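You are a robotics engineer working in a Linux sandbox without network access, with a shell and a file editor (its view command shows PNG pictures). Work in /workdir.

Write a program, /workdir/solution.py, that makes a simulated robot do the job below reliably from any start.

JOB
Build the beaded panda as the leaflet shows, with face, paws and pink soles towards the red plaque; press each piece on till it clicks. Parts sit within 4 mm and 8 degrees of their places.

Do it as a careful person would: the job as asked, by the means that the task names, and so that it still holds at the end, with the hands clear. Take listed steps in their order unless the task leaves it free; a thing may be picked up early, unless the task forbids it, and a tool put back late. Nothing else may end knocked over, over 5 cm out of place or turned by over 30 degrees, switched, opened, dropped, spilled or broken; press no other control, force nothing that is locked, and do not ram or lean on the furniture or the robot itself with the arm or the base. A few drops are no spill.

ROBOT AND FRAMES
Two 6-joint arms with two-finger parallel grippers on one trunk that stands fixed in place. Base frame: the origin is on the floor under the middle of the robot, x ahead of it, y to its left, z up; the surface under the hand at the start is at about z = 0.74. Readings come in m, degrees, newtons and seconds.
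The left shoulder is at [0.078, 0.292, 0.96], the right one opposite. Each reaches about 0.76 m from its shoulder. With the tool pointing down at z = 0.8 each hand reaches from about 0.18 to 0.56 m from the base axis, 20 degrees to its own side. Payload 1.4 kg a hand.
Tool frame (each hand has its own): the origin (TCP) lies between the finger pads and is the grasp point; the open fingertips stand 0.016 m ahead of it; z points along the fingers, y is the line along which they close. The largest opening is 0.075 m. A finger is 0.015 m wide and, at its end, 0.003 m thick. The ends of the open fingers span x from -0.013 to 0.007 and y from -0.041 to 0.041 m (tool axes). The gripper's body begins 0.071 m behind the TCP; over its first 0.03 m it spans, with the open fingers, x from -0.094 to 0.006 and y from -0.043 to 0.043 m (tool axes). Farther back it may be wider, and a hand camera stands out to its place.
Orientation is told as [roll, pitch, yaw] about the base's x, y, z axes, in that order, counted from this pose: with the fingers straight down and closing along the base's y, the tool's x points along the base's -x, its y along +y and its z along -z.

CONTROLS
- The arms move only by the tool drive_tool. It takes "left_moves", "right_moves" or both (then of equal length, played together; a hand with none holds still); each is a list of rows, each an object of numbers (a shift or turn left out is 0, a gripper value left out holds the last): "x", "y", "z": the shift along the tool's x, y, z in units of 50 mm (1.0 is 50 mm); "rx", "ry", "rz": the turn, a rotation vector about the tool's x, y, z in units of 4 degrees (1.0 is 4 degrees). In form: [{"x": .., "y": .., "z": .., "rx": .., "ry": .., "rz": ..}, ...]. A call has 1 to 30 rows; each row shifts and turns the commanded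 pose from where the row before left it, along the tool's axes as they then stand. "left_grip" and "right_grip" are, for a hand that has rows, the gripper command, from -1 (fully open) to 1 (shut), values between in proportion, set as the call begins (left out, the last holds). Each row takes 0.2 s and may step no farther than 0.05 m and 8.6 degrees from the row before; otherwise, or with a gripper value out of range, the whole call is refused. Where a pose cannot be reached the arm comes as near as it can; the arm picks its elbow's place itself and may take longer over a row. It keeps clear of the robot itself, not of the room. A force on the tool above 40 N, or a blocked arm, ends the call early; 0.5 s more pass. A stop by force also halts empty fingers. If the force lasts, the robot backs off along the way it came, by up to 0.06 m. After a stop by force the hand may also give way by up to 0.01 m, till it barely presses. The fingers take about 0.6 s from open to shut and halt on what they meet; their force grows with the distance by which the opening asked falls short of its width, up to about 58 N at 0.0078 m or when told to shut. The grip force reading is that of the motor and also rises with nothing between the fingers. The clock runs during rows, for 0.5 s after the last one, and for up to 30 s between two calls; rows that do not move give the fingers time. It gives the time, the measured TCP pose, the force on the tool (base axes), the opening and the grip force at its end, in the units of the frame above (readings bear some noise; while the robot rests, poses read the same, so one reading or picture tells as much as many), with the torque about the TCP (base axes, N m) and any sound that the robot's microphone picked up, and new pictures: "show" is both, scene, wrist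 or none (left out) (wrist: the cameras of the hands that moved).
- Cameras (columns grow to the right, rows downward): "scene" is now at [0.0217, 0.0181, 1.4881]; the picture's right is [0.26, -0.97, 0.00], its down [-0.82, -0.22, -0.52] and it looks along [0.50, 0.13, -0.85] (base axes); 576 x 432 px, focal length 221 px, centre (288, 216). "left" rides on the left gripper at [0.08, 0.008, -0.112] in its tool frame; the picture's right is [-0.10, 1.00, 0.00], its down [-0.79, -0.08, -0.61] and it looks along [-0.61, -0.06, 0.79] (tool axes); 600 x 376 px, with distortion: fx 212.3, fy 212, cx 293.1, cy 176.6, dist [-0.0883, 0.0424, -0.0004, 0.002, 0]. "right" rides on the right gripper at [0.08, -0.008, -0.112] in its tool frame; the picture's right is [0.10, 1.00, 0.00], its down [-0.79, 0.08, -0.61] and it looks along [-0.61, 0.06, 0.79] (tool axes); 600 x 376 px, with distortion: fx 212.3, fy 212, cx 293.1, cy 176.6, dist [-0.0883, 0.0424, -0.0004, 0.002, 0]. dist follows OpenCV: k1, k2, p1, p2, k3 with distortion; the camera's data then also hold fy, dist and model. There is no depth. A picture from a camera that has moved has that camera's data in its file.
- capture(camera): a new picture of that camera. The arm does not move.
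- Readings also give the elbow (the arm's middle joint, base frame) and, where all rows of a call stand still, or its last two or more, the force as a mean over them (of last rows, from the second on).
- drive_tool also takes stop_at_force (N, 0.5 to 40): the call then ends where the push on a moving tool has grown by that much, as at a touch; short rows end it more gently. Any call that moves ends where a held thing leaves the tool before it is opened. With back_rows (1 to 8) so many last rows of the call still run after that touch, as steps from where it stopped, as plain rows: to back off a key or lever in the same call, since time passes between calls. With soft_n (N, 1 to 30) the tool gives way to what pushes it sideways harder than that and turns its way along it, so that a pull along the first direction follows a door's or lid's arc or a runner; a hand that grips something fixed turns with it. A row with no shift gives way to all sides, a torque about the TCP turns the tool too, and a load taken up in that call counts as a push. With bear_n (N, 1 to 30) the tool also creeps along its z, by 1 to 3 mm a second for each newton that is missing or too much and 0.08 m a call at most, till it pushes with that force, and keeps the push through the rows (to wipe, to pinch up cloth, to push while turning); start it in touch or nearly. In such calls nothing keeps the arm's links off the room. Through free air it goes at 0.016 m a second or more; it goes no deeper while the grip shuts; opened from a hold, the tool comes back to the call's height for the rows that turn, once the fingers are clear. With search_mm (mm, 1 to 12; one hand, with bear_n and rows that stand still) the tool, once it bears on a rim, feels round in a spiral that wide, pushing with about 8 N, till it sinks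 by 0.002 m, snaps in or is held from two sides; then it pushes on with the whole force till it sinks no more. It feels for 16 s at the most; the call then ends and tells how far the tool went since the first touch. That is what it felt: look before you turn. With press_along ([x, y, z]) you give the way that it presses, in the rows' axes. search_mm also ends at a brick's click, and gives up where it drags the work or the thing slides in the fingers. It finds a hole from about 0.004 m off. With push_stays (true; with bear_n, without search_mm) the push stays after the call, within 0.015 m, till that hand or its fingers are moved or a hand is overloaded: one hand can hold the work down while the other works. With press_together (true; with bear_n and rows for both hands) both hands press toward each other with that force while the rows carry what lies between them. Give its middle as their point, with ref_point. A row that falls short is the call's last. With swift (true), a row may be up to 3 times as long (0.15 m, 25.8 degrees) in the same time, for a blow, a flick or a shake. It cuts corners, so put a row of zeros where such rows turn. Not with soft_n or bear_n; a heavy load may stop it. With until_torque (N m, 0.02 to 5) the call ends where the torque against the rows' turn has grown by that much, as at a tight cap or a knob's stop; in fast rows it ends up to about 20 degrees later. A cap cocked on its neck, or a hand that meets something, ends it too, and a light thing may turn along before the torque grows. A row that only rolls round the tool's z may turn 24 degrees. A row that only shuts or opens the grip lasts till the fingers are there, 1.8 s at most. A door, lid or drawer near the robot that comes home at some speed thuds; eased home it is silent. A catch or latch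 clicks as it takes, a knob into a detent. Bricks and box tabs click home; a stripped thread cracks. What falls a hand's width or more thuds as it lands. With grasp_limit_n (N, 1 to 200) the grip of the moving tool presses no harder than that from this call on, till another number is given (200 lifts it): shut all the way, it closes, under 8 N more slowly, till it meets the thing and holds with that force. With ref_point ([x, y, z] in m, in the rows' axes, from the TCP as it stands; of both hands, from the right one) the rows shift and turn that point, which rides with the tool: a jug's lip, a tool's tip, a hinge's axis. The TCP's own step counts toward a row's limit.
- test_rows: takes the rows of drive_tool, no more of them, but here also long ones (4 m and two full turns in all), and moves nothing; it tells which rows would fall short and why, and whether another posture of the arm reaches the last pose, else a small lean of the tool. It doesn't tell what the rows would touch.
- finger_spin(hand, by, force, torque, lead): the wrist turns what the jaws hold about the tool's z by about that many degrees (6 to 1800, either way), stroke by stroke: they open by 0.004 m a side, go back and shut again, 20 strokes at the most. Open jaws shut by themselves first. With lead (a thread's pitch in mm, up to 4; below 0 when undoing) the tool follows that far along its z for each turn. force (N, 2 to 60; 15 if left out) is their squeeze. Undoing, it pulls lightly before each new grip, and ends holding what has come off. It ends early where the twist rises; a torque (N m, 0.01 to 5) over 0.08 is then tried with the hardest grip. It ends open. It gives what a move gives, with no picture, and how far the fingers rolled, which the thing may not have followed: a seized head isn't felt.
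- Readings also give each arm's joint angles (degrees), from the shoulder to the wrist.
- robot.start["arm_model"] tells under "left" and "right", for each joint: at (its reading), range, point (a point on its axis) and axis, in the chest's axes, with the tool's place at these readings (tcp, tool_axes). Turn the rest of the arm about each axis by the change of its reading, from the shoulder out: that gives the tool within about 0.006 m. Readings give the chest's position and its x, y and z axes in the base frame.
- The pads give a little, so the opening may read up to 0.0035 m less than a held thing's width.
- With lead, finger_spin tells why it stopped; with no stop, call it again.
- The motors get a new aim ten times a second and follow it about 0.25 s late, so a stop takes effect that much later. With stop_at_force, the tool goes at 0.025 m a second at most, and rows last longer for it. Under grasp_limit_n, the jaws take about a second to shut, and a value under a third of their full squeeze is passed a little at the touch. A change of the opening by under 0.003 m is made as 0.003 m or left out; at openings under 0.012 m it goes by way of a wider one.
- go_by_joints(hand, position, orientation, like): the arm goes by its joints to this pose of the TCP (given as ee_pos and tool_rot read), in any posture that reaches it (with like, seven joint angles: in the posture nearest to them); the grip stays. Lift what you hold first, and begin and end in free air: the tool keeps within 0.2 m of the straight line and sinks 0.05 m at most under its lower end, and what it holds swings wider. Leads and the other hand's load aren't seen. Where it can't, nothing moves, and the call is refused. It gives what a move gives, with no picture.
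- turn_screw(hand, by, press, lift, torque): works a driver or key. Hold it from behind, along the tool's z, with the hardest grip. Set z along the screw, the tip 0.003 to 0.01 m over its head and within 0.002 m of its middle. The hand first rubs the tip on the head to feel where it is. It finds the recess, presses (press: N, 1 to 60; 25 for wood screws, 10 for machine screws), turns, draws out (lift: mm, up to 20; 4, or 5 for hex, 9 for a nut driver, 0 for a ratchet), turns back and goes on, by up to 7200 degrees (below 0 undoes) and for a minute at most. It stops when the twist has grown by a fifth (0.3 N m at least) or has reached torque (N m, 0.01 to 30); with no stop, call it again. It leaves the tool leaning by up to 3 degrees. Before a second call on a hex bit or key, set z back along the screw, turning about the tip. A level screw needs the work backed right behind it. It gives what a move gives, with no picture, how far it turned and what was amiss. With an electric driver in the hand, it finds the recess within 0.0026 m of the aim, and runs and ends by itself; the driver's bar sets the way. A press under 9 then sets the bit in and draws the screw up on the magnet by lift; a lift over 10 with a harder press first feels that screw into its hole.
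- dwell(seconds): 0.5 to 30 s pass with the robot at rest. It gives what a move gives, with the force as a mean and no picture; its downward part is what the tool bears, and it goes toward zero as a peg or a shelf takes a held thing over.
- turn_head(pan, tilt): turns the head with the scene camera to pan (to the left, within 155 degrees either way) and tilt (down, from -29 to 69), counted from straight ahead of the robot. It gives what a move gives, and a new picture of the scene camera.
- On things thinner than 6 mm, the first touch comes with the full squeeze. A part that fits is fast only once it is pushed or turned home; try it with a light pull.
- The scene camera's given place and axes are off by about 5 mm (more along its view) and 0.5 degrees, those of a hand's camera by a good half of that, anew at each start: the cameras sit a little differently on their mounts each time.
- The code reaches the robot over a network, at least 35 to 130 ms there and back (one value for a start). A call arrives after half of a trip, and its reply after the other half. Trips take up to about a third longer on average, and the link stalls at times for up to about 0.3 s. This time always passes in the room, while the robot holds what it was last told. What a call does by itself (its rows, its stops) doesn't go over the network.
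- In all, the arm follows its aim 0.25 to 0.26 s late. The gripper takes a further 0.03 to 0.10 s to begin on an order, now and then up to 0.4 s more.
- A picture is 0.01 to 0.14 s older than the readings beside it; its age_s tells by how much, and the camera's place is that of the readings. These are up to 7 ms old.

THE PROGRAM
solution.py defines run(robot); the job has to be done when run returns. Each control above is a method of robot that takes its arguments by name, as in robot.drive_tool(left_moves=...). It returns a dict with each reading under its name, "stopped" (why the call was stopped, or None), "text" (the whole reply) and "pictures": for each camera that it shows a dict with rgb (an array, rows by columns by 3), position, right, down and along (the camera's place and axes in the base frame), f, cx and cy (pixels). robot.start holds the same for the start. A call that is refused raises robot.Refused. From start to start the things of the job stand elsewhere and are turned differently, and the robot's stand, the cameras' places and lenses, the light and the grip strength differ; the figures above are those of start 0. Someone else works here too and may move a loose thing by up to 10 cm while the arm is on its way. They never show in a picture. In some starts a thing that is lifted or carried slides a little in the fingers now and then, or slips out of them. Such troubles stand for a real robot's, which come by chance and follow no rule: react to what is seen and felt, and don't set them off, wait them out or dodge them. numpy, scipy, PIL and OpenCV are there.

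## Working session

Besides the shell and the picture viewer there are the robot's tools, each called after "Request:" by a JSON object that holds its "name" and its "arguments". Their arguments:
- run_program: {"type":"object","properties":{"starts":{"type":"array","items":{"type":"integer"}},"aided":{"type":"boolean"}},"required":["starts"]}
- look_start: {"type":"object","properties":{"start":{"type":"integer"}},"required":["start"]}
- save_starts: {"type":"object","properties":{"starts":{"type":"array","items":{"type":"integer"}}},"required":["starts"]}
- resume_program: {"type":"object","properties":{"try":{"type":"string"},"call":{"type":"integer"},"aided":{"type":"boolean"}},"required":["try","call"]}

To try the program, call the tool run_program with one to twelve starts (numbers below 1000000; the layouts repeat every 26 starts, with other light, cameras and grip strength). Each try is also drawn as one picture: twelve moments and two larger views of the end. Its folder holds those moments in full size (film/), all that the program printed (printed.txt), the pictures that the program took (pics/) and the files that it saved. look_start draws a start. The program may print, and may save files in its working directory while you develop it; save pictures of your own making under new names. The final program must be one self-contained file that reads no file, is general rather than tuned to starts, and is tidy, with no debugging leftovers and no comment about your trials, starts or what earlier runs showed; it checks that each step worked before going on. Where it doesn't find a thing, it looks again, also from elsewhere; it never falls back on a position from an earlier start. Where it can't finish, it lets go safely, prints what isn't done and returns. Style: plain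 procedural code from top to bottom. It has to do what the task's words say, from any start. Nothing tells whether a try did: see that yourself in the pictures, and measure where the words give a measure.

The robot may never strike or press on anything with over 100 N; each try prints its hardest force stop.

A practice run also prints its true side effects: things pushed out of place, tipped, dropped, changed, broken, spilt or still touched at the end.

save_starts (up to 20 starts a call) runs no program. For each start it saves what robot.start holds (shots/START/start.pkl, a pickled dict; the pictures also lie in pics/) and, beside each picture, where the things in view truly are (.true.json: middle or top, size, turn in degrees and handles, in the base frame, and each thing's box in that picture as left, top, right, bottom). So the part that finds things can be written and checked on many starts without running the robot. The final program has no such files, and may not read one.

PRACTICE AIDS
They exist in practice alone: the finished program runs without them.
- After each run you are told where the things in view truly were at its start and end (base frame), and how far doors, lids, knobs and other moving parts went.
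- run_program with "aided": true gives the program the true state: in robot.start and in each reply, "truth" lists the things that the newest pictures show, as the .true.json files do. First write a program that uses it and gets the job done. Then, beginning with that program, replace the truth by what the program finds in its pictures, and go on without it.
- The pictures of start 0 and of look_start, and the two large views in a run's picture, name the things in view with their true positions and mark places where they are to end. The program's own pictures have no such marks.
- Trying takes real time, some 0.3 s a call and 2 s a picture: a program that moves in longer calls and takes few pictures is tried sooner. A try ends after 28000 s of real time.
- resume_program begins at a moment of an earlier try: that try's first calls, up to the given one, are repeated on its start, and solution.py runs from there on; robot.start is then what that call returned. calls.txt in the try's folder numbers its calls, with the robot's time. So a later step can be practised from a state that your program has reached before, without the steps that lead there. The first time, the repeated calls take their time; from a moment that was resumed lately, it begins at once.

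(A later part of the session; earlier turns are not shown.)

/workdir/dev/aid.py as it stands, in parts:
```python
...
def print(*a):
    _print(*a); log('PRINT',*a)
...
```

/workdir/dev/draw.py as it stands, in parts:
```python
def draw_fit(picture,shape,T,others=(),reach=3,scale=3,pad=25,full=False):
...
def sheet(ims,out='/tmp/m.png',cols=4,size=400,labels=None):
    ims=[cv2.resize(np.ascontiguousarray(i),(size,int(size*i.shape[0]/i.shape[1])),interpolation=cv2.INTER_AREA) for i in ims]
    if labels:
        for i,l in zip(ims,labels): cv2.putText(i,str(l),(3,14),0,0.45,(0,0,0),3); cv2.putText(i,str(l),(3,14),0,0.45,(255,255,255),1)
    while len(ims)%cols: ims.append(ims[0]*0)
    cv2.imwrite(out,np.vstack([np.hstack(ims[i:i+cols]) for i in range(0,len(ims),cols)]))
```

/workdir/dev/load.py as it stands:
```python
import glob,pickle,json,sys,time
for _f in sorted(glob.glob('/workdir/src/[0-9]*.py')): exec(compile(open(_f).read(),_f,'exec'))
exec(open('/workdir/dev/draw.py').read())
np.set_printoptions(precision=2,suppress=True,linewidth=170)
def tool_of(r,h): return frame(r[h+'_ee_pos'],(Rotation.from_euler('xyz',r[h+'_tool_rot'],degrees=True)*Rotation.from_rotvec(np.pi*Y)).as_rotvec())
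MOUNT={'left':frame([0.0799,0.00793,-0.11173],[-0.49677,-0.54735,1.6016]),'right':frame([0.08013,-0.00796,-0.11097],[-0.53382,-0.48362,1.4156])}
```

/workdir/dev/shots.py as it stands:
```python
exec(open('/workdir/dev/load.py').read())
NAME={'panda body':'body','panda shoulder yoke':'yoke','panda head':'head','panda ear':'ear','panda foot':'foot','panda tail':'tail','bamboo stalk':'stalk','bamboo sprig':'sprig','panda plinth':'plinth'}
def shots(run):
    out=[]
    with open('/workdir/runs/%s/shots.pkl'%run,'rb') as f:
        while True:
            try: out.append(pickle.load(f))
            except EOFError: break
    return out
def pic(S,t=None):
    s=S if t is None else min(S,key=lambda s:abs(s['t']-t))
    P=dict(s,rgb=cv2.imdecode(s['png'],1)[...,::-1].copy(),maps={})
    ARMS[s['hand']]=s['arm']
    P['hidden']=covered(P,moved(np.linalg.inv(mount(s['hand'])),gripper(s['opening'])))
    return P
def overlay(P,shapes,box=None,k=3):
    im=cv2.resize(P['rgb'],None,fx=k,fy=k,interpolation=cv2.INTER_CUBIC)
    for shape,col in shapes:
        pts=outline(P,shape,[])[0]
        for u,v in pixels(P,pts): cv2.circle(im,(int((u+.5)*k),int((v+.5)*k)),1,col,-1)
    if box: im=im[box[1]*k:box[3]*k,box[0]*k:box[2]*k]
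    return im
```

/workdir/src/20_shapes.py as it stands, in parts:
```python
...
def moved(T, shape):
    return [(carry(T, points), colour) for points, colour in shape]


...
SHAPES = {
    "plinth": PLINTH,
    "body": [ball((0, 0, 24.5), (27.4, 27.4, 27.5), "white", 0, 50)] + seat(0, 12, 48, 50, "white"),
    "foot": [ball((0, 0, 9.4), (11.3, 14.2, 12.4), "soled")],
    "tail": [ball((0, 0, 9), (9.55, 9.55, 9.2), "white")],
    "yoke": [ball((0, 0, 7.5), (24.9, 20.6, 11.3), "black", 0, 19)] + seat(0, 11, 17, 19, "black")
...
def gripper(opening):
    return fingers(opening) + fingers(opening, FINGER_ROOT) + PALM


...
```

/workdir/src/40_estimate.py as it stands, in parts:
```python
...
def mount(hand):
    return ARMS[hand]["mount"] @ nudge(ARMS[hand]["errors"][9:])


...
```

```bash
cd /workdir; for s in 19 8 11; do echo == $s; grep -E "head|plinth" runs/021_start$s/out.txt | awk '$1>715' | grep -E "load|plan|PRESS|PRINT|update|located" | cut -c1-200 | head -24; done
```

```text
== 19
 723.5 plan head left 0.0 (-12, 2, 91) grasp [90. 20.] [-12.   2.  91.] yaw 0.0
 738.2 located left head [503.6  30.4 739.3] yaw -89.8 doubt [0.7 0.8 0.9 0.4 0.4 0.7] [(0.78, 1), (0.86, 1)] TRUE-est [7.7 9.5 0.7] yaw -1.2 tilt 0
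 738.2 plan head left 0.0 (-12, 2, 91) grasp [90. 20.] [-12.   2.  91.] yaw 0.0
 742.5    update head [504.9  33.2 739. ] yaw -89.7 vs track [ 1.   2.1 -0.4] match 0.84 n 74 strain 3 TRUE-est [6.4 6.8 1. ] yaw -1.3 tilt 0
 747.5    update head [503.9  32.  739. ] yaw -89.8 vs track [ 0.2  0.7 -0.4] match 0.83 n 89 strain 0 TRUE-est [7.4 8.  1. ] yaw -1.2 tilt 0
 757.2    load head w 52.4 shift(tool) [-1.2 -0.5 -1.2] turn(tool) [-0.5 -0.  -0.9] match 0.43 n 58 TRUE-est [6.1 8.2 0.1] yaw -1.7 tilt 1
 775.3    load head w 52.4 shift(tool) [-0.3  0.1 -1.1] turn(tool) [-0.2 -2.6  0.3] match 0.46 n 56 TRUE-est [ 5.7  7.8 -1.7] yaw -1.2 tilt 1
 775.3    update plinth [396.7 211.  740.2] yaw -86.9 vs track [-1.3  0.2 -0.1] match 0.96 n 235 strain 1 TRUE-est [ 6.3  6.  -0.2] yaw -0.1 tilt 0
 777.9    load head w 52.4 shift(tool) [-0.8 -0.  -0.9] turn(tool) [-0.3 -3.3 -0.2] match 0.50 n 56 TRUE-est [ 5.   9.2 -0.5] yaw -2.4 tilt 0
 777.9    update plinth [396.3 209.8 740.2] yaw -87.0 vs track [-1.5 -0.9 -0.1] match 0.96 n 236 strain 2 TRUE-est [ 6.7  7.2 -0.2] yaw 0.0 tilt 0
 865.1 PRINT the head does not go on
 904.3 plan head left 0.0 (-12, 2, 91) grasp [90. 10.] [-12.   2.  91.] yaw 0.0
 930.4 located left head [357.9  52.7 739.7] yaw -165.0 doubt [0.6 0.6 1.  0.4 0.4 0.6] [(0.77, 4), (0.91, 8), (0.87, 2), (0.87, 1)] TRUE-est [5.6 8.1 0.3] yaw -2.0 tilt 0
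 930.4 plan head left 0.0 (-12, 2, 91) grasp [90. 10.] [-12.   2.  91.] yaw 0.0
 937.0    update head [358.3  52.5 740.1] yaw -165.0 vs track [ 0.4 -0.2  0.2] match 0.84 n 69 strain 0 TRUE-est [ 5.2  8.3 -0.1] yaw -2.0 tilt 0
 941.1    update head [358.7  52.6 740.4] yaw -165.0 vs track [ 0.8 -0.1  0.3] match 0.78 n 87 strain 1 TRUE-est [ 4.8  8.2 -0.4] yaw -2.0 tilt 0
 947.7    load head w 52.2 shift(tool) [-0.1  0.8 -0.1] turn(tool) [ 0.3 -0.4  1.1] match 0.69 n 59 TRUE-est [ 4.3  7.1 -0.9] yaw -0.1 tilt 0
 964.6    load head w 52.2 shift(tool) [-0.4  0.1 -0. ] turn(tool) [ 0.1 -0.7 -0. ] match 0.71 n 58 TRUE-est [ 5.4  5.5 -0.4] yaw -0.4 tilt 0
 964.6    update plinth [397.3 211.6 741.2] yaw -86.9 vs track [-0.7  0.5  0.2] match 0.96 n 236 strain 0 TRUE-est [ 6.7  5.4 -1.2] yaw -0.1 tilt 0
 967.7    load head w 52.2 shift(tool) [ 1.   0.3 -0.5] turn(tool) [0.  0.8 0.3] match 0.70 n 60 TRUE-est [ 6.6  7.  -1.2] yaw 0.0 tilt 0
 967.7    update plinth [397.1 210.4 741. ] yaw -87.0 vs track [-0.9 -0.5  0.2] match 0.94 n 242 strain 1 TRUE-est [ 6.9  6.6 -1. ] yaw -0.0 tilt 0
1052.1 PRINT the head does not go on
1091.5 plan head left 0.0 (-12, 2, 91) grasp [90. 10.] [-12.   2.  91.] yaw 0.0
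1105.2 located left head [354.8  57.3 740.1] yaw 136.2 doubt [0.7 0.9 0.9 0.4 0.4 0.6] [(0.75, 6), (0.94, 7)] TRUE-est [ 5.6  8.1 -0.1] yaw -1.2 tilt 0
== 8
 736.6    update plinth [492.6 219.7 740.1] yaw -102.1 vs track [ 0.2 -0.6 -0.1] match 0.97 n 210 strain 0 TRUE-est [-4.6  4.3 -0.1] yaw 0.1 tilt 0
 739.3    update plinth [492.3 220.4 740.1] yaw -102.1 vs track [-0.1  0.  -0.2] match 0.97 n 215 strain 1 TRUE-est [-4.3  3.6 -0.1] yaw 0.1 tilt 0
 765.0 plan head left 2.4 (-12, 2, 91) grasp [180.  10.] [-12.   2.  91.] yaw 0.0
 778.0 located left head [364.1 262.1 739.7] yaw 118.3 doubt [0.6 0.9 1.1 0.4 0.4 0.8] [(0.84, 1), (0.78, 0)] TRUE-est [-3.1  2.8  0.3] yaw -0.3 tilt 0
 778.0 plan head left 2.4 (-12, 2, 91) grasp [180.  10.] [-12.   2.  91.] yaw 0.0
 783.1    update head [364.7 263.  738.9] yaw 118.8 vs track [ 0.7  0.5 -0.8] match 0.79 n 72 strain 2 TRUE-est [-3.7  1.9  1.1] yaw -0.8 tilt 0
 787.1    update head [364.8 261.9 738.9] yaw 118.6 vs track [ 0.7 -0.4 -0.7] match 0.82 n 79 strain 1 TRUE-est [-3.8  3.   1.1] yaw -0.6 tilt 0
 796.4    load head w 51.8 shift(tool) [-1.2 -0.8 -0.5] turn(tool) [-0.3  0.2  4.7] match 0.79 n 63 TRUE-est [-6.1  1.5  0.6] yaw 3.7 tilt 1
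 814.4    load head w 51.8 shift(tool) [ 0.9 -0.7 -0. ] turn(tool) [ 0.1 -0.8 -0.8] match 0.87 n 67 TRUE-est [-2.2  2.7 -0.2] yaw 3.2 tilt 0
 814.4    update plinth [491.7 221.  740.3] yaw -102.1 vs track [-0.6 -0.4  0.1] match 0.91 n 206 strain 1 TRUE-est [-3.7  3.  -0.3] yaw 0.1 tilt 0
 817.0    load head w 51.8 shift(tool) [ 1.  -0.4 -0.5] turn(tool) [0.  1.9 0.3] match 0.70 n 64 TRUE-est [-2.4  3.2 -0.9] yaw 4.4 tilt 1
 817.0    update plinth [491.7 220.4 740. ] yaw -102.1 vs track [-0.5 -0.8 -0. ] match 0.94 n 204 strain 1 TRUE-est [-3.7  3.6 -0. ] yaw 0.1 tilt 0
 893.0 PRINT the head does not go on
 929.4 plan head left 2.4 (-12, 2, 91) grasp [-0. 10.] [-12.   2.  91.] yaw 0.0
 951.2 located left head [392.7  61.7 740.6] yaw 51.0 doubt [0.7 0.7 1.  0.4 0.4 0.8] [(0.88, 3), (0.91, 3), (0.87, 1)] TRUE-est [-2.4  3.8 -0.6] yaw -2.0 tilt 0
 951.2 plan head left 2.4 (-12, 2, 91) grasp [-0. 10.] [-12.   2.  91.] yaw 0.0
 955.3    update head [393.1  60.2 740.8] yaw 50.9 vs track [ 0.4 -1.2  0.1] match 0.85 n 71 strain 3 TRUE-est [-2.8  5.3 -0.8] yaw -1.9 tilt 0
 959.5    update head [393.1  60.1 740.5] yaw 50.9 vs track [ 0.5 -1.1 -0.1] match 0.82 n 79 strain 1 TRUE-est [-2.8  5.4 -0.5] yaw -1.9 tilt 0
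 968.1    load head w 51.8 shift(tool) [-0.7  0.5 -0.4] turn(tool) [ 0.2  0.1 -4.2] match 0.55 n 64 TRUE-est [-5.1  4.8 -2.2] yaw -6.1 tilt 0
 985.3    load head w 51.5 shift(tool) [0.8 0.3 0.5] turn(tool) [-0.2 -0.4  0.8] match 0.63 n 62 TRUE-est [-2.2  3.7 -2. ] yaw -5.7 tilt 1
 985.3    update plinth [491.8 219.1 739.8] yaw -102.1 vs track [-0.4 -1.2 -0.2] match 0.90 n 182 strain 1 TRUE-est [-3.8  3.9  0.2] yaw 0.1 tilt 0
 988.0    load head w 51.5 shift(tool) [ 1.2  0.1 -0.2] turn(tool) [-0.1  0.   0.2] match 0.60 n 62 TRUE-est [-2.5  2.4 -3.8] yaw -6.7 tilt 2
 988.0    update plinth [491.5 219.2 739.5] yaw -102.1 vs track [-0.6 -1.  -0.3] match 0.84 n 185 strain 1 TRUE-est [-3.5  3.8  0.5] yaw 0.1 tilt 0
1058.7 PRINT the head does not go on
== 11
 770.6    update plinth [451.5  65.4 740.5] yaw 100.9 vs track [-0.   0.6  0.5] match 0.85 n 182 strain 3 TRUE-est [-3.5 -5.4 -0.5] yaw -0.9 tilt 0
 773.4    update plinth [451.8  65.6 740.5] yaw 100.8 vs track [0.2 0.6 0.4] match 0.93 n 189 strain 4 TRUE-est [-3.8 -5.6 -0.5] yaw -0.8 tilt 0
 803.6 plan head left 0.7 (-12, 2, 91) grasp [-90.  10.] [-12.   2.  91.] yaw 0.0
 824.4 located left head [503.8 240.2 739.8] yaw -56.5 doubt [0.6 0.7 0.7 0.4 0.3 0.7] [(0.88, 1), (0.9, 1), (0.81, 1)] TRUE-est [-2.8 -7.   0.2] yaw -2.5 tilt 0
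 824.4 plan head left 2.5 (-12, 2, 91) grasp [120.   0.] [-12.   2.  91.] yaw 0.0
 830.9    update head [503.9 239.5 739.7] yaw -56.3 vs track [ 0.  -0.5  0. ] match 0.93 n 60 strain 1 TRUE-est [-2.9 -6.4  0.3] yaw -2.7 tilt 0
 835.9    update head [504.  239.7 739.8] yaw -56.2 vs track [ 0.2 -0.4  0. ] match 0.91 n 77 strain 0 TRUE-est [-3.1 -6.5  0.2] yaw -2.8 tilt 0
 845.9    load head w 49.9 shift(tool) [-0.1 -0.1 -0.3] turn(tool) [0.  0.3 0.7] match 0.85 n 53 TRUE-est [-2.8 -5.9 -0.6] yaw -2.2 tilt 0
 865.6    load head w 49.9 shift(tool) [-0.4 -0.1  0.4] turn(tool) [-0.1  0.2 -0.3] match 0.64 n 53 TRUE-est [-5.2 -5.3 -1.5] yaw -2.4 tilt 1
 865.6    update plinth [452.5  65.5 740. ] yaw 101.9 vs track [0.5 0.8 0.1] match 0.89 n 208 strain 0 TRUE-est [-4.5 -5.5 -0. ] yaw -1.9 tilt 0
 869.0    load head w 49.9 shift(tool) [ 0.6 -0.   0. ] turn(tool) [-0.   0.8 -0.3] match 0.74 n 53 TRUE-est [-7.2 -6.9 -2.2] yaw -2.1 tilt 1
 869.0    update plinth [453.   66.7 740. ] yaw 102.0 vs track [1.  1.7 0.1] match 0.89 n 209 strain 2 TRUE-est [-5.  -6.7 -0. ] yaw -2.0 tilt 0
 943.7 PRINT the head does not go on
 986.7 plan head left 0.7 (-12, 2, 91) grasp [-90.  10.] [-12.   2.  91.] yaw 0.0
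1007.9 located left head [381.2 -81.8 741.5] yaw 88.6 doubt [0.7 0.6 0.9 0.4 0.4 0.7] [(0.82, 1), (0.9, 1), (0.88, 1)] TRUE-est [-7.5 -4.1 -1.5] yaw -2.6 tilt 0
1007.9 plan head left 0.7 (-12, 2, 91) grasp [-90.  20.] [-12.   2.  91.] yaw 0.0
1013.1    update head [381.4 -83.2 742.4] yaw 88.5 vs track [ 0.1 -1.   0.7] match 0.88 n 74 strain 2 TRUE-est [-7.7 -2.7 -2.4] yaw -2.5 tilt 0
1017.2    update head [381.6 -83.1 742.6] yaw 88.5 vs track [ 0.3 -0.8  0.6] match 0.79 n 86 strain 1 TRUE-est [-7.9 -2.8 -2.6] yaw -2.5 tilt 0
1023.7    load head w 52.2 shift(tool) [-0.5 -0.1 -0.5] turn(tool) [-0.2  0.2  0.1] match 0.79 n 57 TRUE-est [-7.7 -3.  -4.3] yaw -2.5 tilt 1
1037.2    load head w 52.2 shift(tool) [-0.6  0.   0.6] turn(tool) [-0.   1.2  0.1] match 0.82 n 57 TRUE-est [-6.9 -5.7 -1.4] yaw -2.9 tilt 0
1037.2    update plinth [452.4  65.7 740.5] yaw 102.3 vs track [0.2 0.7 0.2] match 0.95 n 182 strain 2 TRUE-est [-4.4 -4.7 -0.5] yaw -2.3 tilt 0
1040.0    load head w 52.2 shift(tool) [-0.6  0.   0.6] turn(tool) [-0.   1.3  0.2] match 0.81 n 57 TRUE-est [-8.  -7.2 -1.6] yaw -2.9 tilt 0
1040.0    update plinth [452.6  67.  740.3] yaw 102.2 vs track [0.3 1.7 0. ] match 0.91 n 178 strain 3 TRUE-est [-4.6 -6.  -0.3] yaw -2.2 tilt 0
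1117.9 PRINT the head does not go on
```

```bash
cd /workdir; cat > dev/presses.py <<'E'
import re,sys,glob
for f in sorted(glob.glob('/workdir/runs/%s_start*/out.txt'%sys.argv[1])):
    name=None;cur=[];g=''
    for l in open(f):
        m=re.search(r'plan (\w+) (\w+) \S+ .*grasp (\[.*?\])',l)
        if m: g=m.group(2)+m.group(3)
        m=re.search(r'load (\w+).*TRUE-est \[(.*?)\] yaw (\S+) tilt (\d+)',l)
        if m: name=m.group(1); le=[float(x) for x in m.group(2).split()]; ly=float(m.group(3)); tl=m.group(4)
        m=re.search(r'update plinth.*TRUE-est \[(.*?)\] yaw (\S+)',l)
        if m and name: pe=[float(x) for x in m.group(1).split()]; rel='(%.1f %.1f %.1f y%.0f t%s)'%(*[a-b for a,b in zip(le,pe)],ly-float(m.group(2)),tl); cur=[]
        m=re.search(r'part z (\S+) F \[(.*?)\] (\w+)',l)
        if m: cur.append(m.group(1)+('' if float(m.group(2).split(',')[2])<9.5 else '/%.0f'%float(m.group(2).split(',')[2]))+('*' if m.group(3)=='True' else ''))
        if 'PRESSED' in l or 'not go on' in l: print(f.split('/')[3][4:],l[:7],name,g,rel,' '.join(cur),'' if 'PRESSED' in l else 'FAIL')
E
python dev/presses.py 021
```

```text
start0  116.3  body left[-0. 20.] (2.2 0.0 -0.4 y-1 t1) 0.5 -0.4/10 -1.3/18 -3.8/21* 
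start0  208.7  foot left[-75.   0.] (-0.3 -1.9 -3.6 y1 t4) 3.6 1.9/13 0.7/17* 
start0  303.7  foot left[75. 20.] (-0.1 -0.1 -2.1 y0 t2) 1.9 0.6/12 -0.0/17 -1.1/21* 
start0  411.3  tail left[90.  0.] (-0.3 -0.9 -1.2 y-1 t0) 2.3 1.4/12 -0.2/17* 
start0  764.3  yoke left[-90.  10.] (0.1 -8.2 -5.5 y5 t3) 9.0 8.5 8.8 8.8 8.7 8.4 8.8 8.2 8.7 FAIL
start1  537.2  body left[45. 20.] (2.2 -3.0 -2.4 y2 t1) 0.7 -1.2/13 -3.0/20* 
start1  899.1  foot right[90. 40.] (-2.3 -0.3 -0.6 y1 t1) 0.5 -2.8/11 -5.6/17* 
start11  213.9  body left[-120.   10.] (3.2 -2.3 -14.3 y1 t7) 19.4 19.0 19.4 19.5 19.4 19.3 19.5 19.4 19.2 FAIL
start11  318.2  body left[-120.   10.] (1.9 -1.5 -1.8 y1 t1) 0.7 -0.5/13 -1.8/18 -3.2/20* 
start11  525.4  foot left[-105.   10.] (-0.8 -0.7 -0.5 y-2 t1) 1.0 0.2/12 -2.6/16* 
start11  616.1  foot left[-75.  10.] (-1.3 -0.8 -1.4 y2 t2) 1.8 0.1/10 -1.5/17* 
start11  713.6  tail right[-90.  30.] (0.3 -0.3 -2.1 y-0 t0) 1.1 -0.4/12 -2.2/17* 
start11  794.0  yoke right[-90.  30.] (-0.3 -0.1 -2.9 y1 t4) 2.1 0.4/12 -1.3/17 -5.1/22* 
start11  943.7  head left[120.   0.] (-2.2 -0.2 -2.2 y-0 t1) 7.9 7.4 7.6 7.2 7.5 8.9 8.8 7.2 8.7 FAIL
start11 1117.9  head left[-90.  20.] (-3.4 -1.2 -1.3 y-1 t0) 7.7 7.6 7.4 7.9 8.2 9.1 9.4 7.7 9.5 FAIL
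start11 1288.0  head left[-90.  10.] (1.2 -0.7 -4.0 y-3 t1) 6.9 6.7 7.7 7.0 7.1 8.1 8.8 8.7 8.7 FAIL
start11 1416.9  head left[-90.  10.] (-0.3 -0.8 -2.6 y0 t1) 7.5 7.3 7.7 7.1 7.4 9.0 9.0 8.8 9.1 FAIL
start11 1595.1  head left[-90.  10.] (0.4 -0.3 -2.8 y-0 t1) 6.3 6.3 7.7 6.7 7.7 6.1 7.8 8.2 7.4 FAIL
start11 1768.8  head left[-90.  10.] (0.7 -0.5 -3.9 y-1 t1) 7.6 7.5 8.9 7.5 9.0 7.3 9.1 9.1 9.0 FAIL
start11 1945.8  head left[-90.  10.] (0.8 0.5 -4.3 y-0 t1) 8.2 7.8 7.7 8.0 7.7 9.6 9.3 9.2 9.3 FAIL
start11 2116.5  head left[-90.  10.] (0.4 0.7 -3.0 y-3 t2) 6.9 6.4 6.8 6.4 6.7 6.9 8.2 8.2 8.3 FAIL
start11 2283.9  head left[-90.  10.] (0.2 -0.1 -3.7 y-1 t1) 8.2 7.8 8.1 8.4 8.2 7.9 9.1 9.6 9.1 FAIL
start11 2463.4  head left[-90.  10.] (-0.2 0.0 -3.7 y-1 t1) 8.3 8.3 7.9 8.0 9.8 8.0 9.4 9.5 9.8 FAIL
start11 2622.6  head left[-90.  10.] (0.5 0.3 -3.2 y-2 t1) 7.3 7.6 7.3 7.1 9.0 7.3 8.8 7.5 9.1 FAIL
start17  112.8  body left[-105.   20.] (-1.1 -2.8 -0.6 y0 t0) 0.4 -1.0/14 -2.8/15* 
start17  239.7  foot right[90. 40.] (0.4 0.9 -1.3 y-2 t1) 1.5 -2.6/11 -5.1/17* 
start17  335.8  foot left[-90.   0.] (-0.7 -1.2 -3.4 y-1 t1) 3.5 1.9/11 -0.2/16* 
start17  453.9  tail left[75.  0.] (0.8 -0.2 -1.6 y0 t0) 2.3 1.1/11 -0.7/16* 
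start17  544.2  yoke left[-90.  10.] (-1.3 -1.5 -3.4 y1 t1) 3.9 2.3/12 1.0/18 -0.2/23* 
start19  213.4  body left[-0. 10.] (-0.9 0.0 -0.7 y1 t1) 0.4 -0.2/12 -1.1/18* 
start19  303.7  foot left[90. 30.] (-2.2 0.6 -0.3 y0 t1) 0.3 -0.0/13 -1.6/17* 
start19  481.5  foot left[90. 30.] (-3.3 0.6 -0.5 y4 t2) -1.0 -1.9 -3.4/13* 
start19  576.9  tail left[75.  0.] (-1.1 0.7 0.1 y-0 t1) 0.6 0.1/12 -1.5/18* 
start19  717.5  yoke left[90. 10.] (1.4 0.3 -3.7 y1 t0) 3.4 2.6/13 2.2/19 1.3/22* 
start19  865.1  head left[90. 20.] (-1.7 2.0 -0.3 y-2 t0) 6.1 6.0 7.9 7.8 6.2 7.5 7.8 5.8 7.7 FAIL
start19 1052.1  head left[90. 10.] (-0.3 0.4 -0.2 y0 t0) 6.3 5.8 5.9 6.0 6.0 7.4 6.0 7.6 7.7 FAIL
start19 1217.2  head left[90. 10.] (-0.1 2.2 -2.4 y-4 t1) 7.4 8.8 7.2 8.7 7.3 8.7 7.2 9.0 8.8 FAIL
start19 1391.7  head left[90. 10.] (-0.4 2.0 -1.7 y-3 t1) 6.4 8.0 7.4 8.0 6.6 7.9 8.2 6.3 8.0 FAIL
start8  308.7  body left[-0. 10.] (0.9 0.3 0.3 y-0 t1) 0.9 -2.0/10 -3.7/17 -5.3/21* 
start8  425.5  foot left[90. 30.] (-0.4 0.0 -0.6 y-2 t0) 0.2 -2.1/11 -4.1/14 -7.4/18* 
start8  589.5  foot left[90. 40.] (0.6 -0.2 0.4 y-2 t1) -0.3 -3.4 -7.9/15* 
start8  673.5  tail left[30.  0.] (0.2 -1.3 -3.1 y0 t1) 2.2 0.2/11 -3.1/16* 
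start8  759.1  yoke left[90. 20.] (1.5 -1.1 -3.3 y0 t2) 0.9 -1.5/11 -3.0/15 -6.7/20* 
start8  893.0  head left[180.  10.] (1.3 -0.4 -0.9 y4 t1) 7.6 7.6 7.2 6.2 7.3 6.3 7.3 7.2 7.5 FAIL
start8 1058.7  head left[-0. 10.] (1.0 -1.4 -4.3 y-7 t2) 7.8 8.4 9.5 10.0 8.4 8.2 8.2 8.0 8.1 FAIL
start8 1163.1  head left[75.  0.] (0.2 -0.7 -1.1 y-1 t1) 5.9 5.2 2.3/11 0.4/15 -4.6/21* 
start8 1249.5  ear left[75. 20.] (0.3 -0.7 -1.1 y-1 t0) 2.5 0.2/11 -2.6/17* 
```

```bash
cd /workdir; cat > /tmp/v.py <<'E'
exec(open('/workdir/dev/shots.py').read())
ims=[];L=[]
for run,ts in (('021_start19',[757.2,777.9,947.7,967.7]),('021_start8',[796.4,817,968.1,988]),('021_start11',[845.9,869,1023.7,1040])):
    S=shots(run)
    for t in ts:
        P=pic(S,t); H=P['arm']['held']
        ims.append(draw_fit(P,SHAPES['head'],H['frame'],moved(np.linalg.inv(mount(P['hand'])),gripper(P['opening'])),pad=30)); L.append('%s %.0f'%(run,t))
sheet(ims,labels=L,size=380)
E
OMP_NUM_THREADS=1 python /tmp/v.py
```

```text
(no output)
```

View /tmp/m.png

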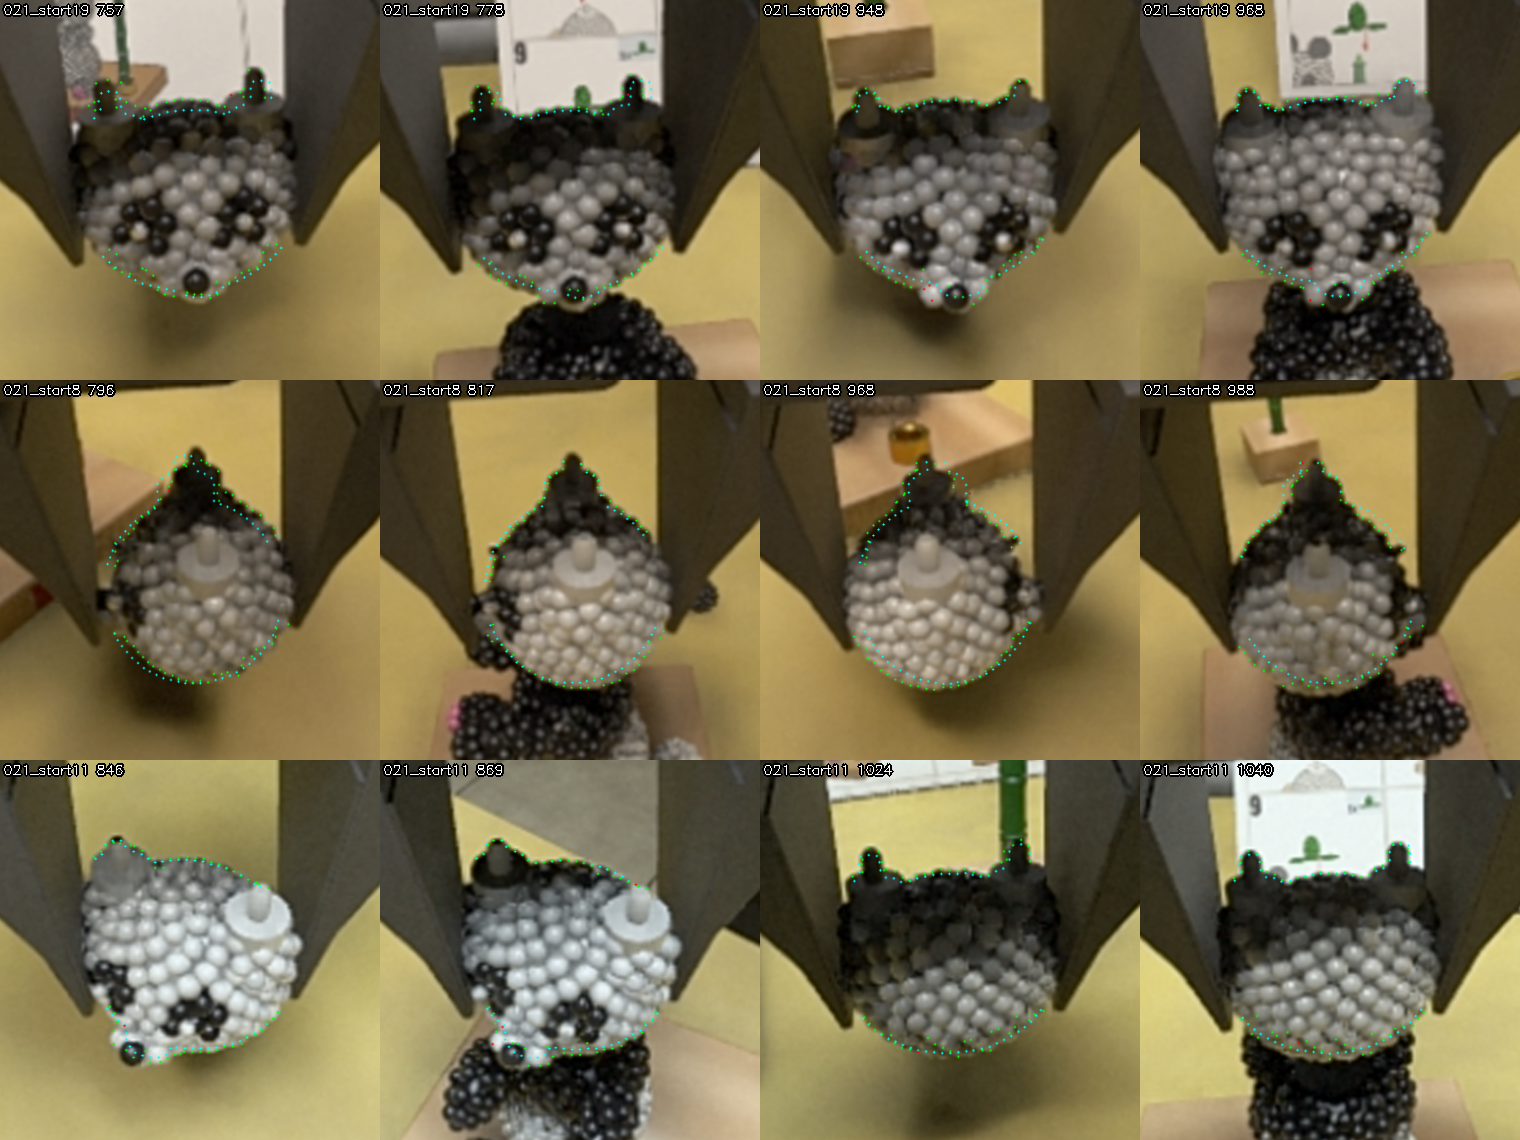

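```bash
cd /workdir; for s in 1 8 19 11; do echo == $s; grep -E "load body|plan body|PRINT|update body" runs/021_start$s/out.txt | awk '$1<540' | cut -c1-175 | sed 's/vs track.*match/match/'; done
```

```text
== 1
  46.2 plan body left 0.0 (-12, 2, 22) grasp [15. 20.] [-12.   2.  22.] yaw 0.0
  58.5 plan body left 0.0 (-12, 2, 22) grasp [15. 20.] [-12.   2.  22.] yaw 0.0
  61.9    update body [436.8 273.8 740.9] yaw 0.1 match 0.93 n 71 strain 1 TRUE-est [-1.8 -6.8 -0.9] yaw -0.1 tilt 0
  65.6    update body [436.4 273.9 740.5] yaw 0.1 match 0.84 n 82 strain 1 TRUE-est [-1.4 -6.9 -0.5] yaw -0.1 tilt 0
  73.4    load body w 52.9 shift(tool) [ 0.4 -0.1  0.1] turn(tool) [-0.3  0.   0.1] match 0.78 n 55 TRUE-est [-0.8 -7.  -0.8] yaw -0.1 tilt 0
  84.7    load body w 52.9 shift(tool) [-1.7  0.  -0.5] turn(tool) [-0.2 -0.9  0.1] match 0.45 n 55 TRUE-est [-0.9 -5.9 -1. ] yaw -0.1 tilt 1
  84.7 PRINT the body has slid in the fingers
 123.5 plan body left 0.0 (-12, 2, 22) grasp [30. 20.] [-12.   2.  22.] yaw 0.0
 137.7 plan body left 0.0 (-12, 2, 22) grasp [30. 20.] [-12.   2.  22.] yaw 0.0
 148.4    update body [328.8 -31.3 742.2] yaw 15.3 match 0.82 n 68 strain 2 TRUE-est [-1.8 -2.7 -2.2] yaw -0.3 tilt 0
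 152.0    update body [328.6 -30.9 742. ] yaw 15.3 match 0.79 n 82 strain 1 TRUE-est [-1.6 -3.1 -2. ] yaw -0.3 tilt 0
 161.1    load body w 54.0 shift(tool) [-0.2  0.1 -0.1] turn(tool) [-0.7 -0.   0.3] match 0.53 n 57 TRUE-est [-1.8 -4.9 -3.6] yaw -0.4 tilt 1
 173.9    load body w 54.0 shift(tool) [-3.1  0.1  2. ] turn(tool) [-0.3 -1.7  0.1] match 0.55 n 58 TRUE-est [-1.4 -2.1 -1.2] yaw -0.5 tilt 1
 173.9 PRINT the body has slid in the fingers
 213.2 plan body left 0.0 (-12, 2, 22) grasp [30. 20.] [-12.   2.  22.] yaw 0.0
 227.8 plan body left 0.0 (-12, 2, 22) grasp [45. 20.] [-12.   2.  22.] yaw 0.0
 234.7    update body [328.3 -32.2 741.5] yaw 0.2 match 0.89 n 70 strain 0 TRUE-est [-1.3 -2.8 -1.5] yaw -0.2 tilt 0
 238.4    update body [327.6 -31.6 741. ] yaw 0.2 match 0.76 n 80 strain 1 TRUE-est [-0.6 -3.4 -1. ] yaw -0.2 tilt 0
 247.5    load body w 54.0 shift(tool) [-0.  -0.7 -0.2] turn(tool) [ 0.6  0.1 -0.2] match 0.69 n 58 TRUE-est [-0.5 -3.  -2.1] yaw -0.2 tilt 0
 258.8    load body w 54.0 shift(tool) [-2.7  0.   0.2] turn(tool) [-0.  -0.9 -0. ] match 0.60 n 58 TRUE-est [-0.5 -3.2 -1.5] yaw 0.4 tilt 1
 258.8 PRINT the body has slid in the fingers
 299.1 plan body left 0.0 (-12, 2, 22) grasp [45. 20.] [-12.   2.  22.] yaw 0.0
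 319.0 plan body left 0.0 (-12, 2, 22) grasp [45. 20.] [-12.   2.  22.] yaw 0.0
 323.6    update body [328.2 -31.3 741.5] yaw 0.2 match 0.90 n 70 strain 0 TRUE-est [-1.2 -2.7 -1.5] yaw -0.2 tilt 0
 328.3    update body [328.  -31.5 741. ] yaw 0.1 match 0.77 n 82 strain 1 TRUE-est [-1.  -2.5 -1. ] yaw -0.1 tilt 0
 337.4    load body w 54.0 shift(tool) [ 0.2 -0.6 -0.1] turn(tool) [ 0.3  0.1 -0.1] match 0.71 n 58 TRUE-est [-1.6 -3.6 -1.4] yaw -0.2 tilt 0
 350.4    load body w 54.0 shift(tool) [-3.7  0.   0.7] turn(tool) [-0.  -1.2  0. ] match 0.59 n 58 TRUE-est [-3.  -3.5 -0.6] yaw -0.3 tilt 1
 350.4 PRINT the body has slid in the fingers
 389.8 plan body left 0.0 (-12, 2, 22) grasp [45. 20.] [-12.   2.  22.] yaw 0.0
 409.7 plan body left 0.0 (-12, 2, 22) grasp [45. 20.] [-12.   2.  22.] yaw 0.0
 416.5    update body [326.4 -32.7 741.9] yaw 0.1 match 0.91 n 69 strain 1 TRUE-est [-1.4 -2.3 -1.9] yaw -0.1 tilt 0
 420.1    update body [325.7 -32.6 741.2] yaw 0.0 match 0.85 n 81 strain 1 TRUE-est [-0.7 -2.4 -1.2] yaw -0.0 tilt 0
 429.3    load body w 54.0 shift(tool) [-0.5 -0.5 -0.4] turn(tool) [ 0.2  0.1 -0.1] match 0.58 n 57 TRUE-est [-0.5 -4.3 -2.3] yaw -0.1 tilt 0
 442.4    load body w 54.0 shift(tool) [-2.5  0.1  0.2] turn(tool) [-0.1 -1.   0. ] match 0.54 n 57 TRUE-est [-2.  -5.9 -1.8] yaw -0.2 tilt 1
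 442.4 PRINT the body has slid in the fingers
 462.3 PRINT stopped in row 2 (left hand): the held thing left the tool; the commanded pose is now the measured one
 471.4 plan body left 0.0 (-12, 2, 22) grasp [30. 20.] [-12.   2.  22.] yaw 0.0
 488.5 plan body left 0.0 (-12, 2, 22) grasp [45. 20.] [-12.   2.  22.] yaw 0.0
 491.6    update body [328.2 -32.9 742.3] yaw 0.3 match 0.90 n 70 strain 1 TRUE-est [-1.2 -2.1 -2.3] yaw -0.3 tilt 0
 496.1    update body [327.9 -32.6 741.9] yaw 0.3 match 0.86 n 81 strain 1 TRUE-est [-0.9 -2.4 -1.9] yaw -0.3 tilt 0
 505.4    load body w 52.6 shift(tool) [ 0.1 -0.4  0.2] turn(tool) [ 0.2  0.1 -0.1] match 0.70 n 54 TRUE-est [-0.4 -2.8 -2. ] yaw -0.3 tilt 0
 516.9    load body w 52.6 shift(tool) [-0.1  0.1 -1.2] turn(tool) [ 0.  -0.4 -0. ] match 0.66 n 56 TRUE-est [ 0.1 -8.7 -3.7] yaw 0.2 tilt 2
 519.8    load body w 52.6 shift(tool) [-0.1  0.1 -1.2] turn(tool) [ 0.  -0.3 -0. ] match 0.70 n 56 TRUE-est [-0.1 -8.1 -2.8] yaw 0.2 tilt 1
== 8
  44.8 plan body left 0.0 (-12, 2, 22) grasp [-0. 10.] [-12.   2.  22.] yaw 0.0
  60.3 plan body left 0.0 (-12, 2, 22) grasp [-0. 10.] [-12.   2.  22.] yaw 0.0
  67.3    update body [349.6 359.5 739.8] yaw -0.2 match 0.92 n 71 strain 2 TRUE-est [-3.6  0.5  0.2] yaw 0.2 tilt 0
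  71.8    update body [349.4 359.8 739.5] yaw -0.2 match 0.86 n 76 strain 1 TRUE-est [-3.4  0.2  0.5] yaw 0.2 tilt 0
  81.0    load body w 52.6 shift(tool) [0.9 0.  0.5] turn(tool) [ 0.1  0.2 -0. ] match 0.89 n 53 TRUE-est [-3.  -0.5 -0.6] yaw 0.1 tilt 1
  98.5    load body w 52.6 shift(tool) [-1.8  0.   0.8] turn(tool) [0.  1.4 0. ] match 0.68 n 53 TRUE-est [-3.6  1.7 -0.7] yaw -0.3 tilt 1
  98.5 PRINT the body has slid in the fingers
 135.9 plan body left 0.0 (-12, 2, 22) grasp [-0. 10.] [-12.   2.  22.] yaw 0.0
 151.8 plan body left 0.0 (-12, 2, 22) grasp [-0. 10.] [-12.   2.  22.] yaw 0.0
 160.0    update body [355.1  42.2 742.1] yaw -0.1 match 0.87 n 71 strain 0 TRUE-est [-2.1  3.8 -2.1] yaw 0.1 tilt 0
 163.7    update body [354.2  41.5 741.6] yaw -0.1 match 0.82 n 77 strain 1 TRUE-est [-1.2  4.5 -1.6] yaw 0.1 tilt 0
 173.0    load body w 52.2 shift(tool) [ 0.2 -0.   0. ] turn(tool) [0.  0.1 0. ] match 0.61 n 51 TRUE-est [-0.8  4.7 -2.8] yaw 0.2 tilt 1
 191.2    load body w 52.2 shift(tool) [-2.4 -0.   0.6] turn(tool) [-0.1  1.8  0. ] match 0.73 n 52 TRUE-est [-3.7  2.5 -0.6] yaw -0.5 tilt 2
 191.2 PRINT the body has slid in the fingers
 229.2 plan body left 0.0 (-12, 2, 22) grasp [-0. 10.] [-12.   2.  22.] yaw 0.0
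 251.4 plan body left 0.0 (-12, 2, 22) grasp [-0. 10.] [-12.   2.  22.] yaw 0.0
 260.6    update body [355.1  42.6 741.3] yaw -0.1 match 0.93 n 71 strain 0 TRUE-est [-2.1  4.4 -1.3] yaw 0.1 tilt 0
 264.6    update body [354.8  42.3 741.1] yaw -0.1 match 0.86 n 76 strain 1 TRUE-est [-1.8  4.7 -1.1] yaw 0.1 tilt 0
 273.9    load body w 52.2 shift(tool) [ 0.8 -0.1  0.2] turn(tool) [-0. -0.  0.] match 0.73 n 52 TRUE-est [-1.8  3.5 -1.7] yaw 0.1 tilt 1
 288.2    load body w 52.2 shift(tool) [-1.4 -0.1  0.9] turn(tool) [-0.  1.  0.] match 0.65 n 51 TRUE-est [-3.9  2.6 -0.2] yaw 0.3 tilt 2
 291.9    load body w 52.2 shift(tool) [-1.8 -0.1  1. ] turn(tool) [-0.   0.7  0. ] match 0.75 n 51 TRUE-est [-3.5  2.8  1. ] yaw -0.0 tilt 1
 347.7 PRINT the foot has been moved
== 19
  46.3 plan body left 0.0 (-12, 2, 22) grasp [-0. 10.] [-12.   2.  22.] yaw 0.0
  63.5 plan body left 0.0 (-12, 2, 22) grasp [-0. 10.] [-12.   2.  22.] yaw 0.0
  70.3    update body [540.3 259.4 736.8] yaw 0.0 match 0.99 n 72 strain 6 TRUE-est [6.7 7.6 3.2] yaw -0.0 tilt 0
  76.0    update body [540.1 259.3 737. ] yaw 0.0 match 0.84 n 77 strain 4 TRUE-est [6.9 7.7 3. ] yaw -0.0 tilt 0
  82.6    load body w 53.9 shift(tool) [ 0.4  0.2 -0.1] turn(tool) [ 0.  0. -0.] match 0.61 n 56 TRUE-est [6.7 8.1 1.1] yaw 0.0 tilt 1
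  97.8    load body w 53.9 shift(tool) [-1.2 -0.  -1.2] turn(tool) [ 0.2  0.4 -0. ] match 0.74 n 57 TRUE-est [ 5.1  7.1 -0.7] yaw 0.3 tilt 1
  97.8 PRINT the body has slid in the fingers
 136.8 plan body left 0.0 (-12, 2, 22) grasp [-0. 10.] [-12.   2.  22.] yaw 0.0
 153.9 plan body left 0.0 (-12, 2, 22) grasp [-0. 10.] [-12.   2.  22.] yaw 0.0
 160.8    update body [309.2 -77.7 741.2] yaw -0.1 match 0.93 n 72 strain 1 TRUE-est [ 7.8  7.7 -1.2] yaw 0.1 tilt 0
 164.7    update body [309.2 -77.9 741.7] yaw -0.1 match 0.91 n 76 strain 1 TRUE-est [ 7.8  7.9 -1.7] yaw 0.1 tilt 0
 175.1    load body w 54.0 shift(tool) [-0.3  0.5 -0.3] turn(tool) [ 0.1  0.1 -0. ] match 0.81 n 57 TRUE-est [ 8.1  8.6 -3.6] yaw 0.1 tilt 1
 192.4    load body w 54.0 shift(tool) [ 0.  -0.1 -0.4] turn(tool) [ 0.1  0.7 -0. ] match 0.74 n 58 TRUE-est [ 4.4  5.8 -0.7] yaw 0.2 tilt 1
 195.3    load body w 54.0 shift(tool) [-0.5 -0.1 -0.2] turn(tool) [ 0.1  0.2 -0. ] match 0.74 n 57 TRUE-est [ 4.2  6.  -1.1] yaw 0.5 tilt 1
== 11
  43.9 plan body left 0.0 (-12, 2, 22) grasp [-105.   10.] [-12.   2.  22.] yaw 0.0
  53.8 plan body left 0.0 (-12, 2, 22) grasp [-105.   10.] [-12.   2.  22.] yaw 0.0
  61.3    update body [373.3 198.9 740.8] yaw 0.1 match 0.80 n 71 strain 0 TRUE-est [-2.3 -4.9 -0.8] yaw -0.1 tilt 0
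  65.1    update body [373.8 199.1 740.6] yaw 0.2 match 0.81 n 75 strain 1 TRUE-est [-2.8 -5.1 -0.6] yaw -0.2 tilt 0
  73.6 PRINT stopped in row 6 (left hand): the held thing left the tool; the commanded pose is now the measured one
  80.3 plan body left 0.0 (-12, 2, 22) grasp [-120.   10.] [-12.   2.  22.] yaw 0.0
  95.4 plan body left 0.0 (-12, 2, 22) grasp [-120.   10.] [-12.   2.  22.] yaw 0.0
 104.2    update body [356.5 186.6 740.9] yaw 0.1 match 0.77 n 71 strain 1 TRUE-est [-3.5 -3.6 -0.9] yaw -0.1 tilt 0
 108.0    update body [356.6 186.8 740.6] yaw 0.2 match 0.79 n 76 strain 1 TRUE-est [-3.6 -3.8 -0.6] yaw -0.2 tilt 0
 115.0    load body w 53.6 shift(tool) [0.7 0.1 0.1] turn(tool) [-0.   0.1  0. ] match 0.68 n 53 TRUE-est [-4.  -4.3 -1. ] yaw -0.1 tilt 0
 127.9    load body w 53.1 shift(tool) [ 3.1 -0.2  1.1] turn(tool) [-0.  -0.4  0. ] match 0.34 n 56 TRUE-est [ -3.2  -8.3 -14.1] yaw 0.2 tilt 7
 131.6    load body w 53.1 shift(tool) [ 3.4 -0.1  1.2] turn(tool) [-0.  -0.2  0. ] match 0.29 n 56 TRUE-est [ -2.8  -8.  -14.4] yaw -0.0 tilt 7
 213.9 PRINT the body does not go on
 246.5 plan body left 0.0 (-12, 2, 22) grasp [-120.   10.] [-12.   2.  22.] yaw 0.0
 256.4 plan body left 0.0 (-12, 2, 22) grasp [-120.   10.] [-12.   2.  22.] yaw 0.0
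 266.7    update body [398.6 209.9 740.2] yaw 15.0 match 0.82 n 71 strain 1 TRUE-est [-2.6 -4.9 -0.2] yaw 0.0 tilt 0
 270.5    update body [399.2 210.4 739.9] yaw 15.0 match 0.80 n 76 strain 2 TRUE-est [-3.2 -5.4  0.1] yaw 0.0 tilt 0
 279.9    load body w 53.6 shift(tool) [-0.1  0.1 -0.6] turn(tool) [ 0.1  0.1 -0. ] match 0.74 n 53 TRUE-est [-3.3 -6.5 -1. ] yaw 0.2 tilt 0
 293.9    load body w 53.6 shift(tool) [-0.2 -0.1  0.1] turn(tool) [ 0.1  1.9 -0. ] match 0.75 n 55 TRUE-est [-5.  -4.4 -1.2] yaw 0.2 tilt 1
 298.5    load body w 53.6 shift(tool) [ 1.3  0.1 -0.8] turn(tool) [ 0.   2.3 -0. ] match 0.84 n 55 TRUE-est [-3.3 -6.1 -2.5] yaw -0.3 tilt 1
```

```bash
cd /workdir; cat > /tmp/v.py <<'E'
exec(open('/workdir/dev/shots.py').read())
ims=[];L=[]
for run,ts in (('021_start1',[161.1,173.9,337.4,350.4]),('021_start8',[173,191.2,81,98.5]),('021_start11',[115,127.9,279.9,298.5])):
    S=shots(run)
    for t in ts:
        P=pic(S,t); H=P['arm']['held']
        ims.append(draw_fit(P,SHAPES['body'],H['frame'],moved(np.linalg.inv(mount(P['hand'])),gripper(P['opening'])),pad=22,reach=5)); L.append('%s %.0f'%(run,t))
sheet(ims,labels=L,size=380)
E
OMP_NUM_THREADS=1 python /tmp/v.py
```

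```text
(no output)
```

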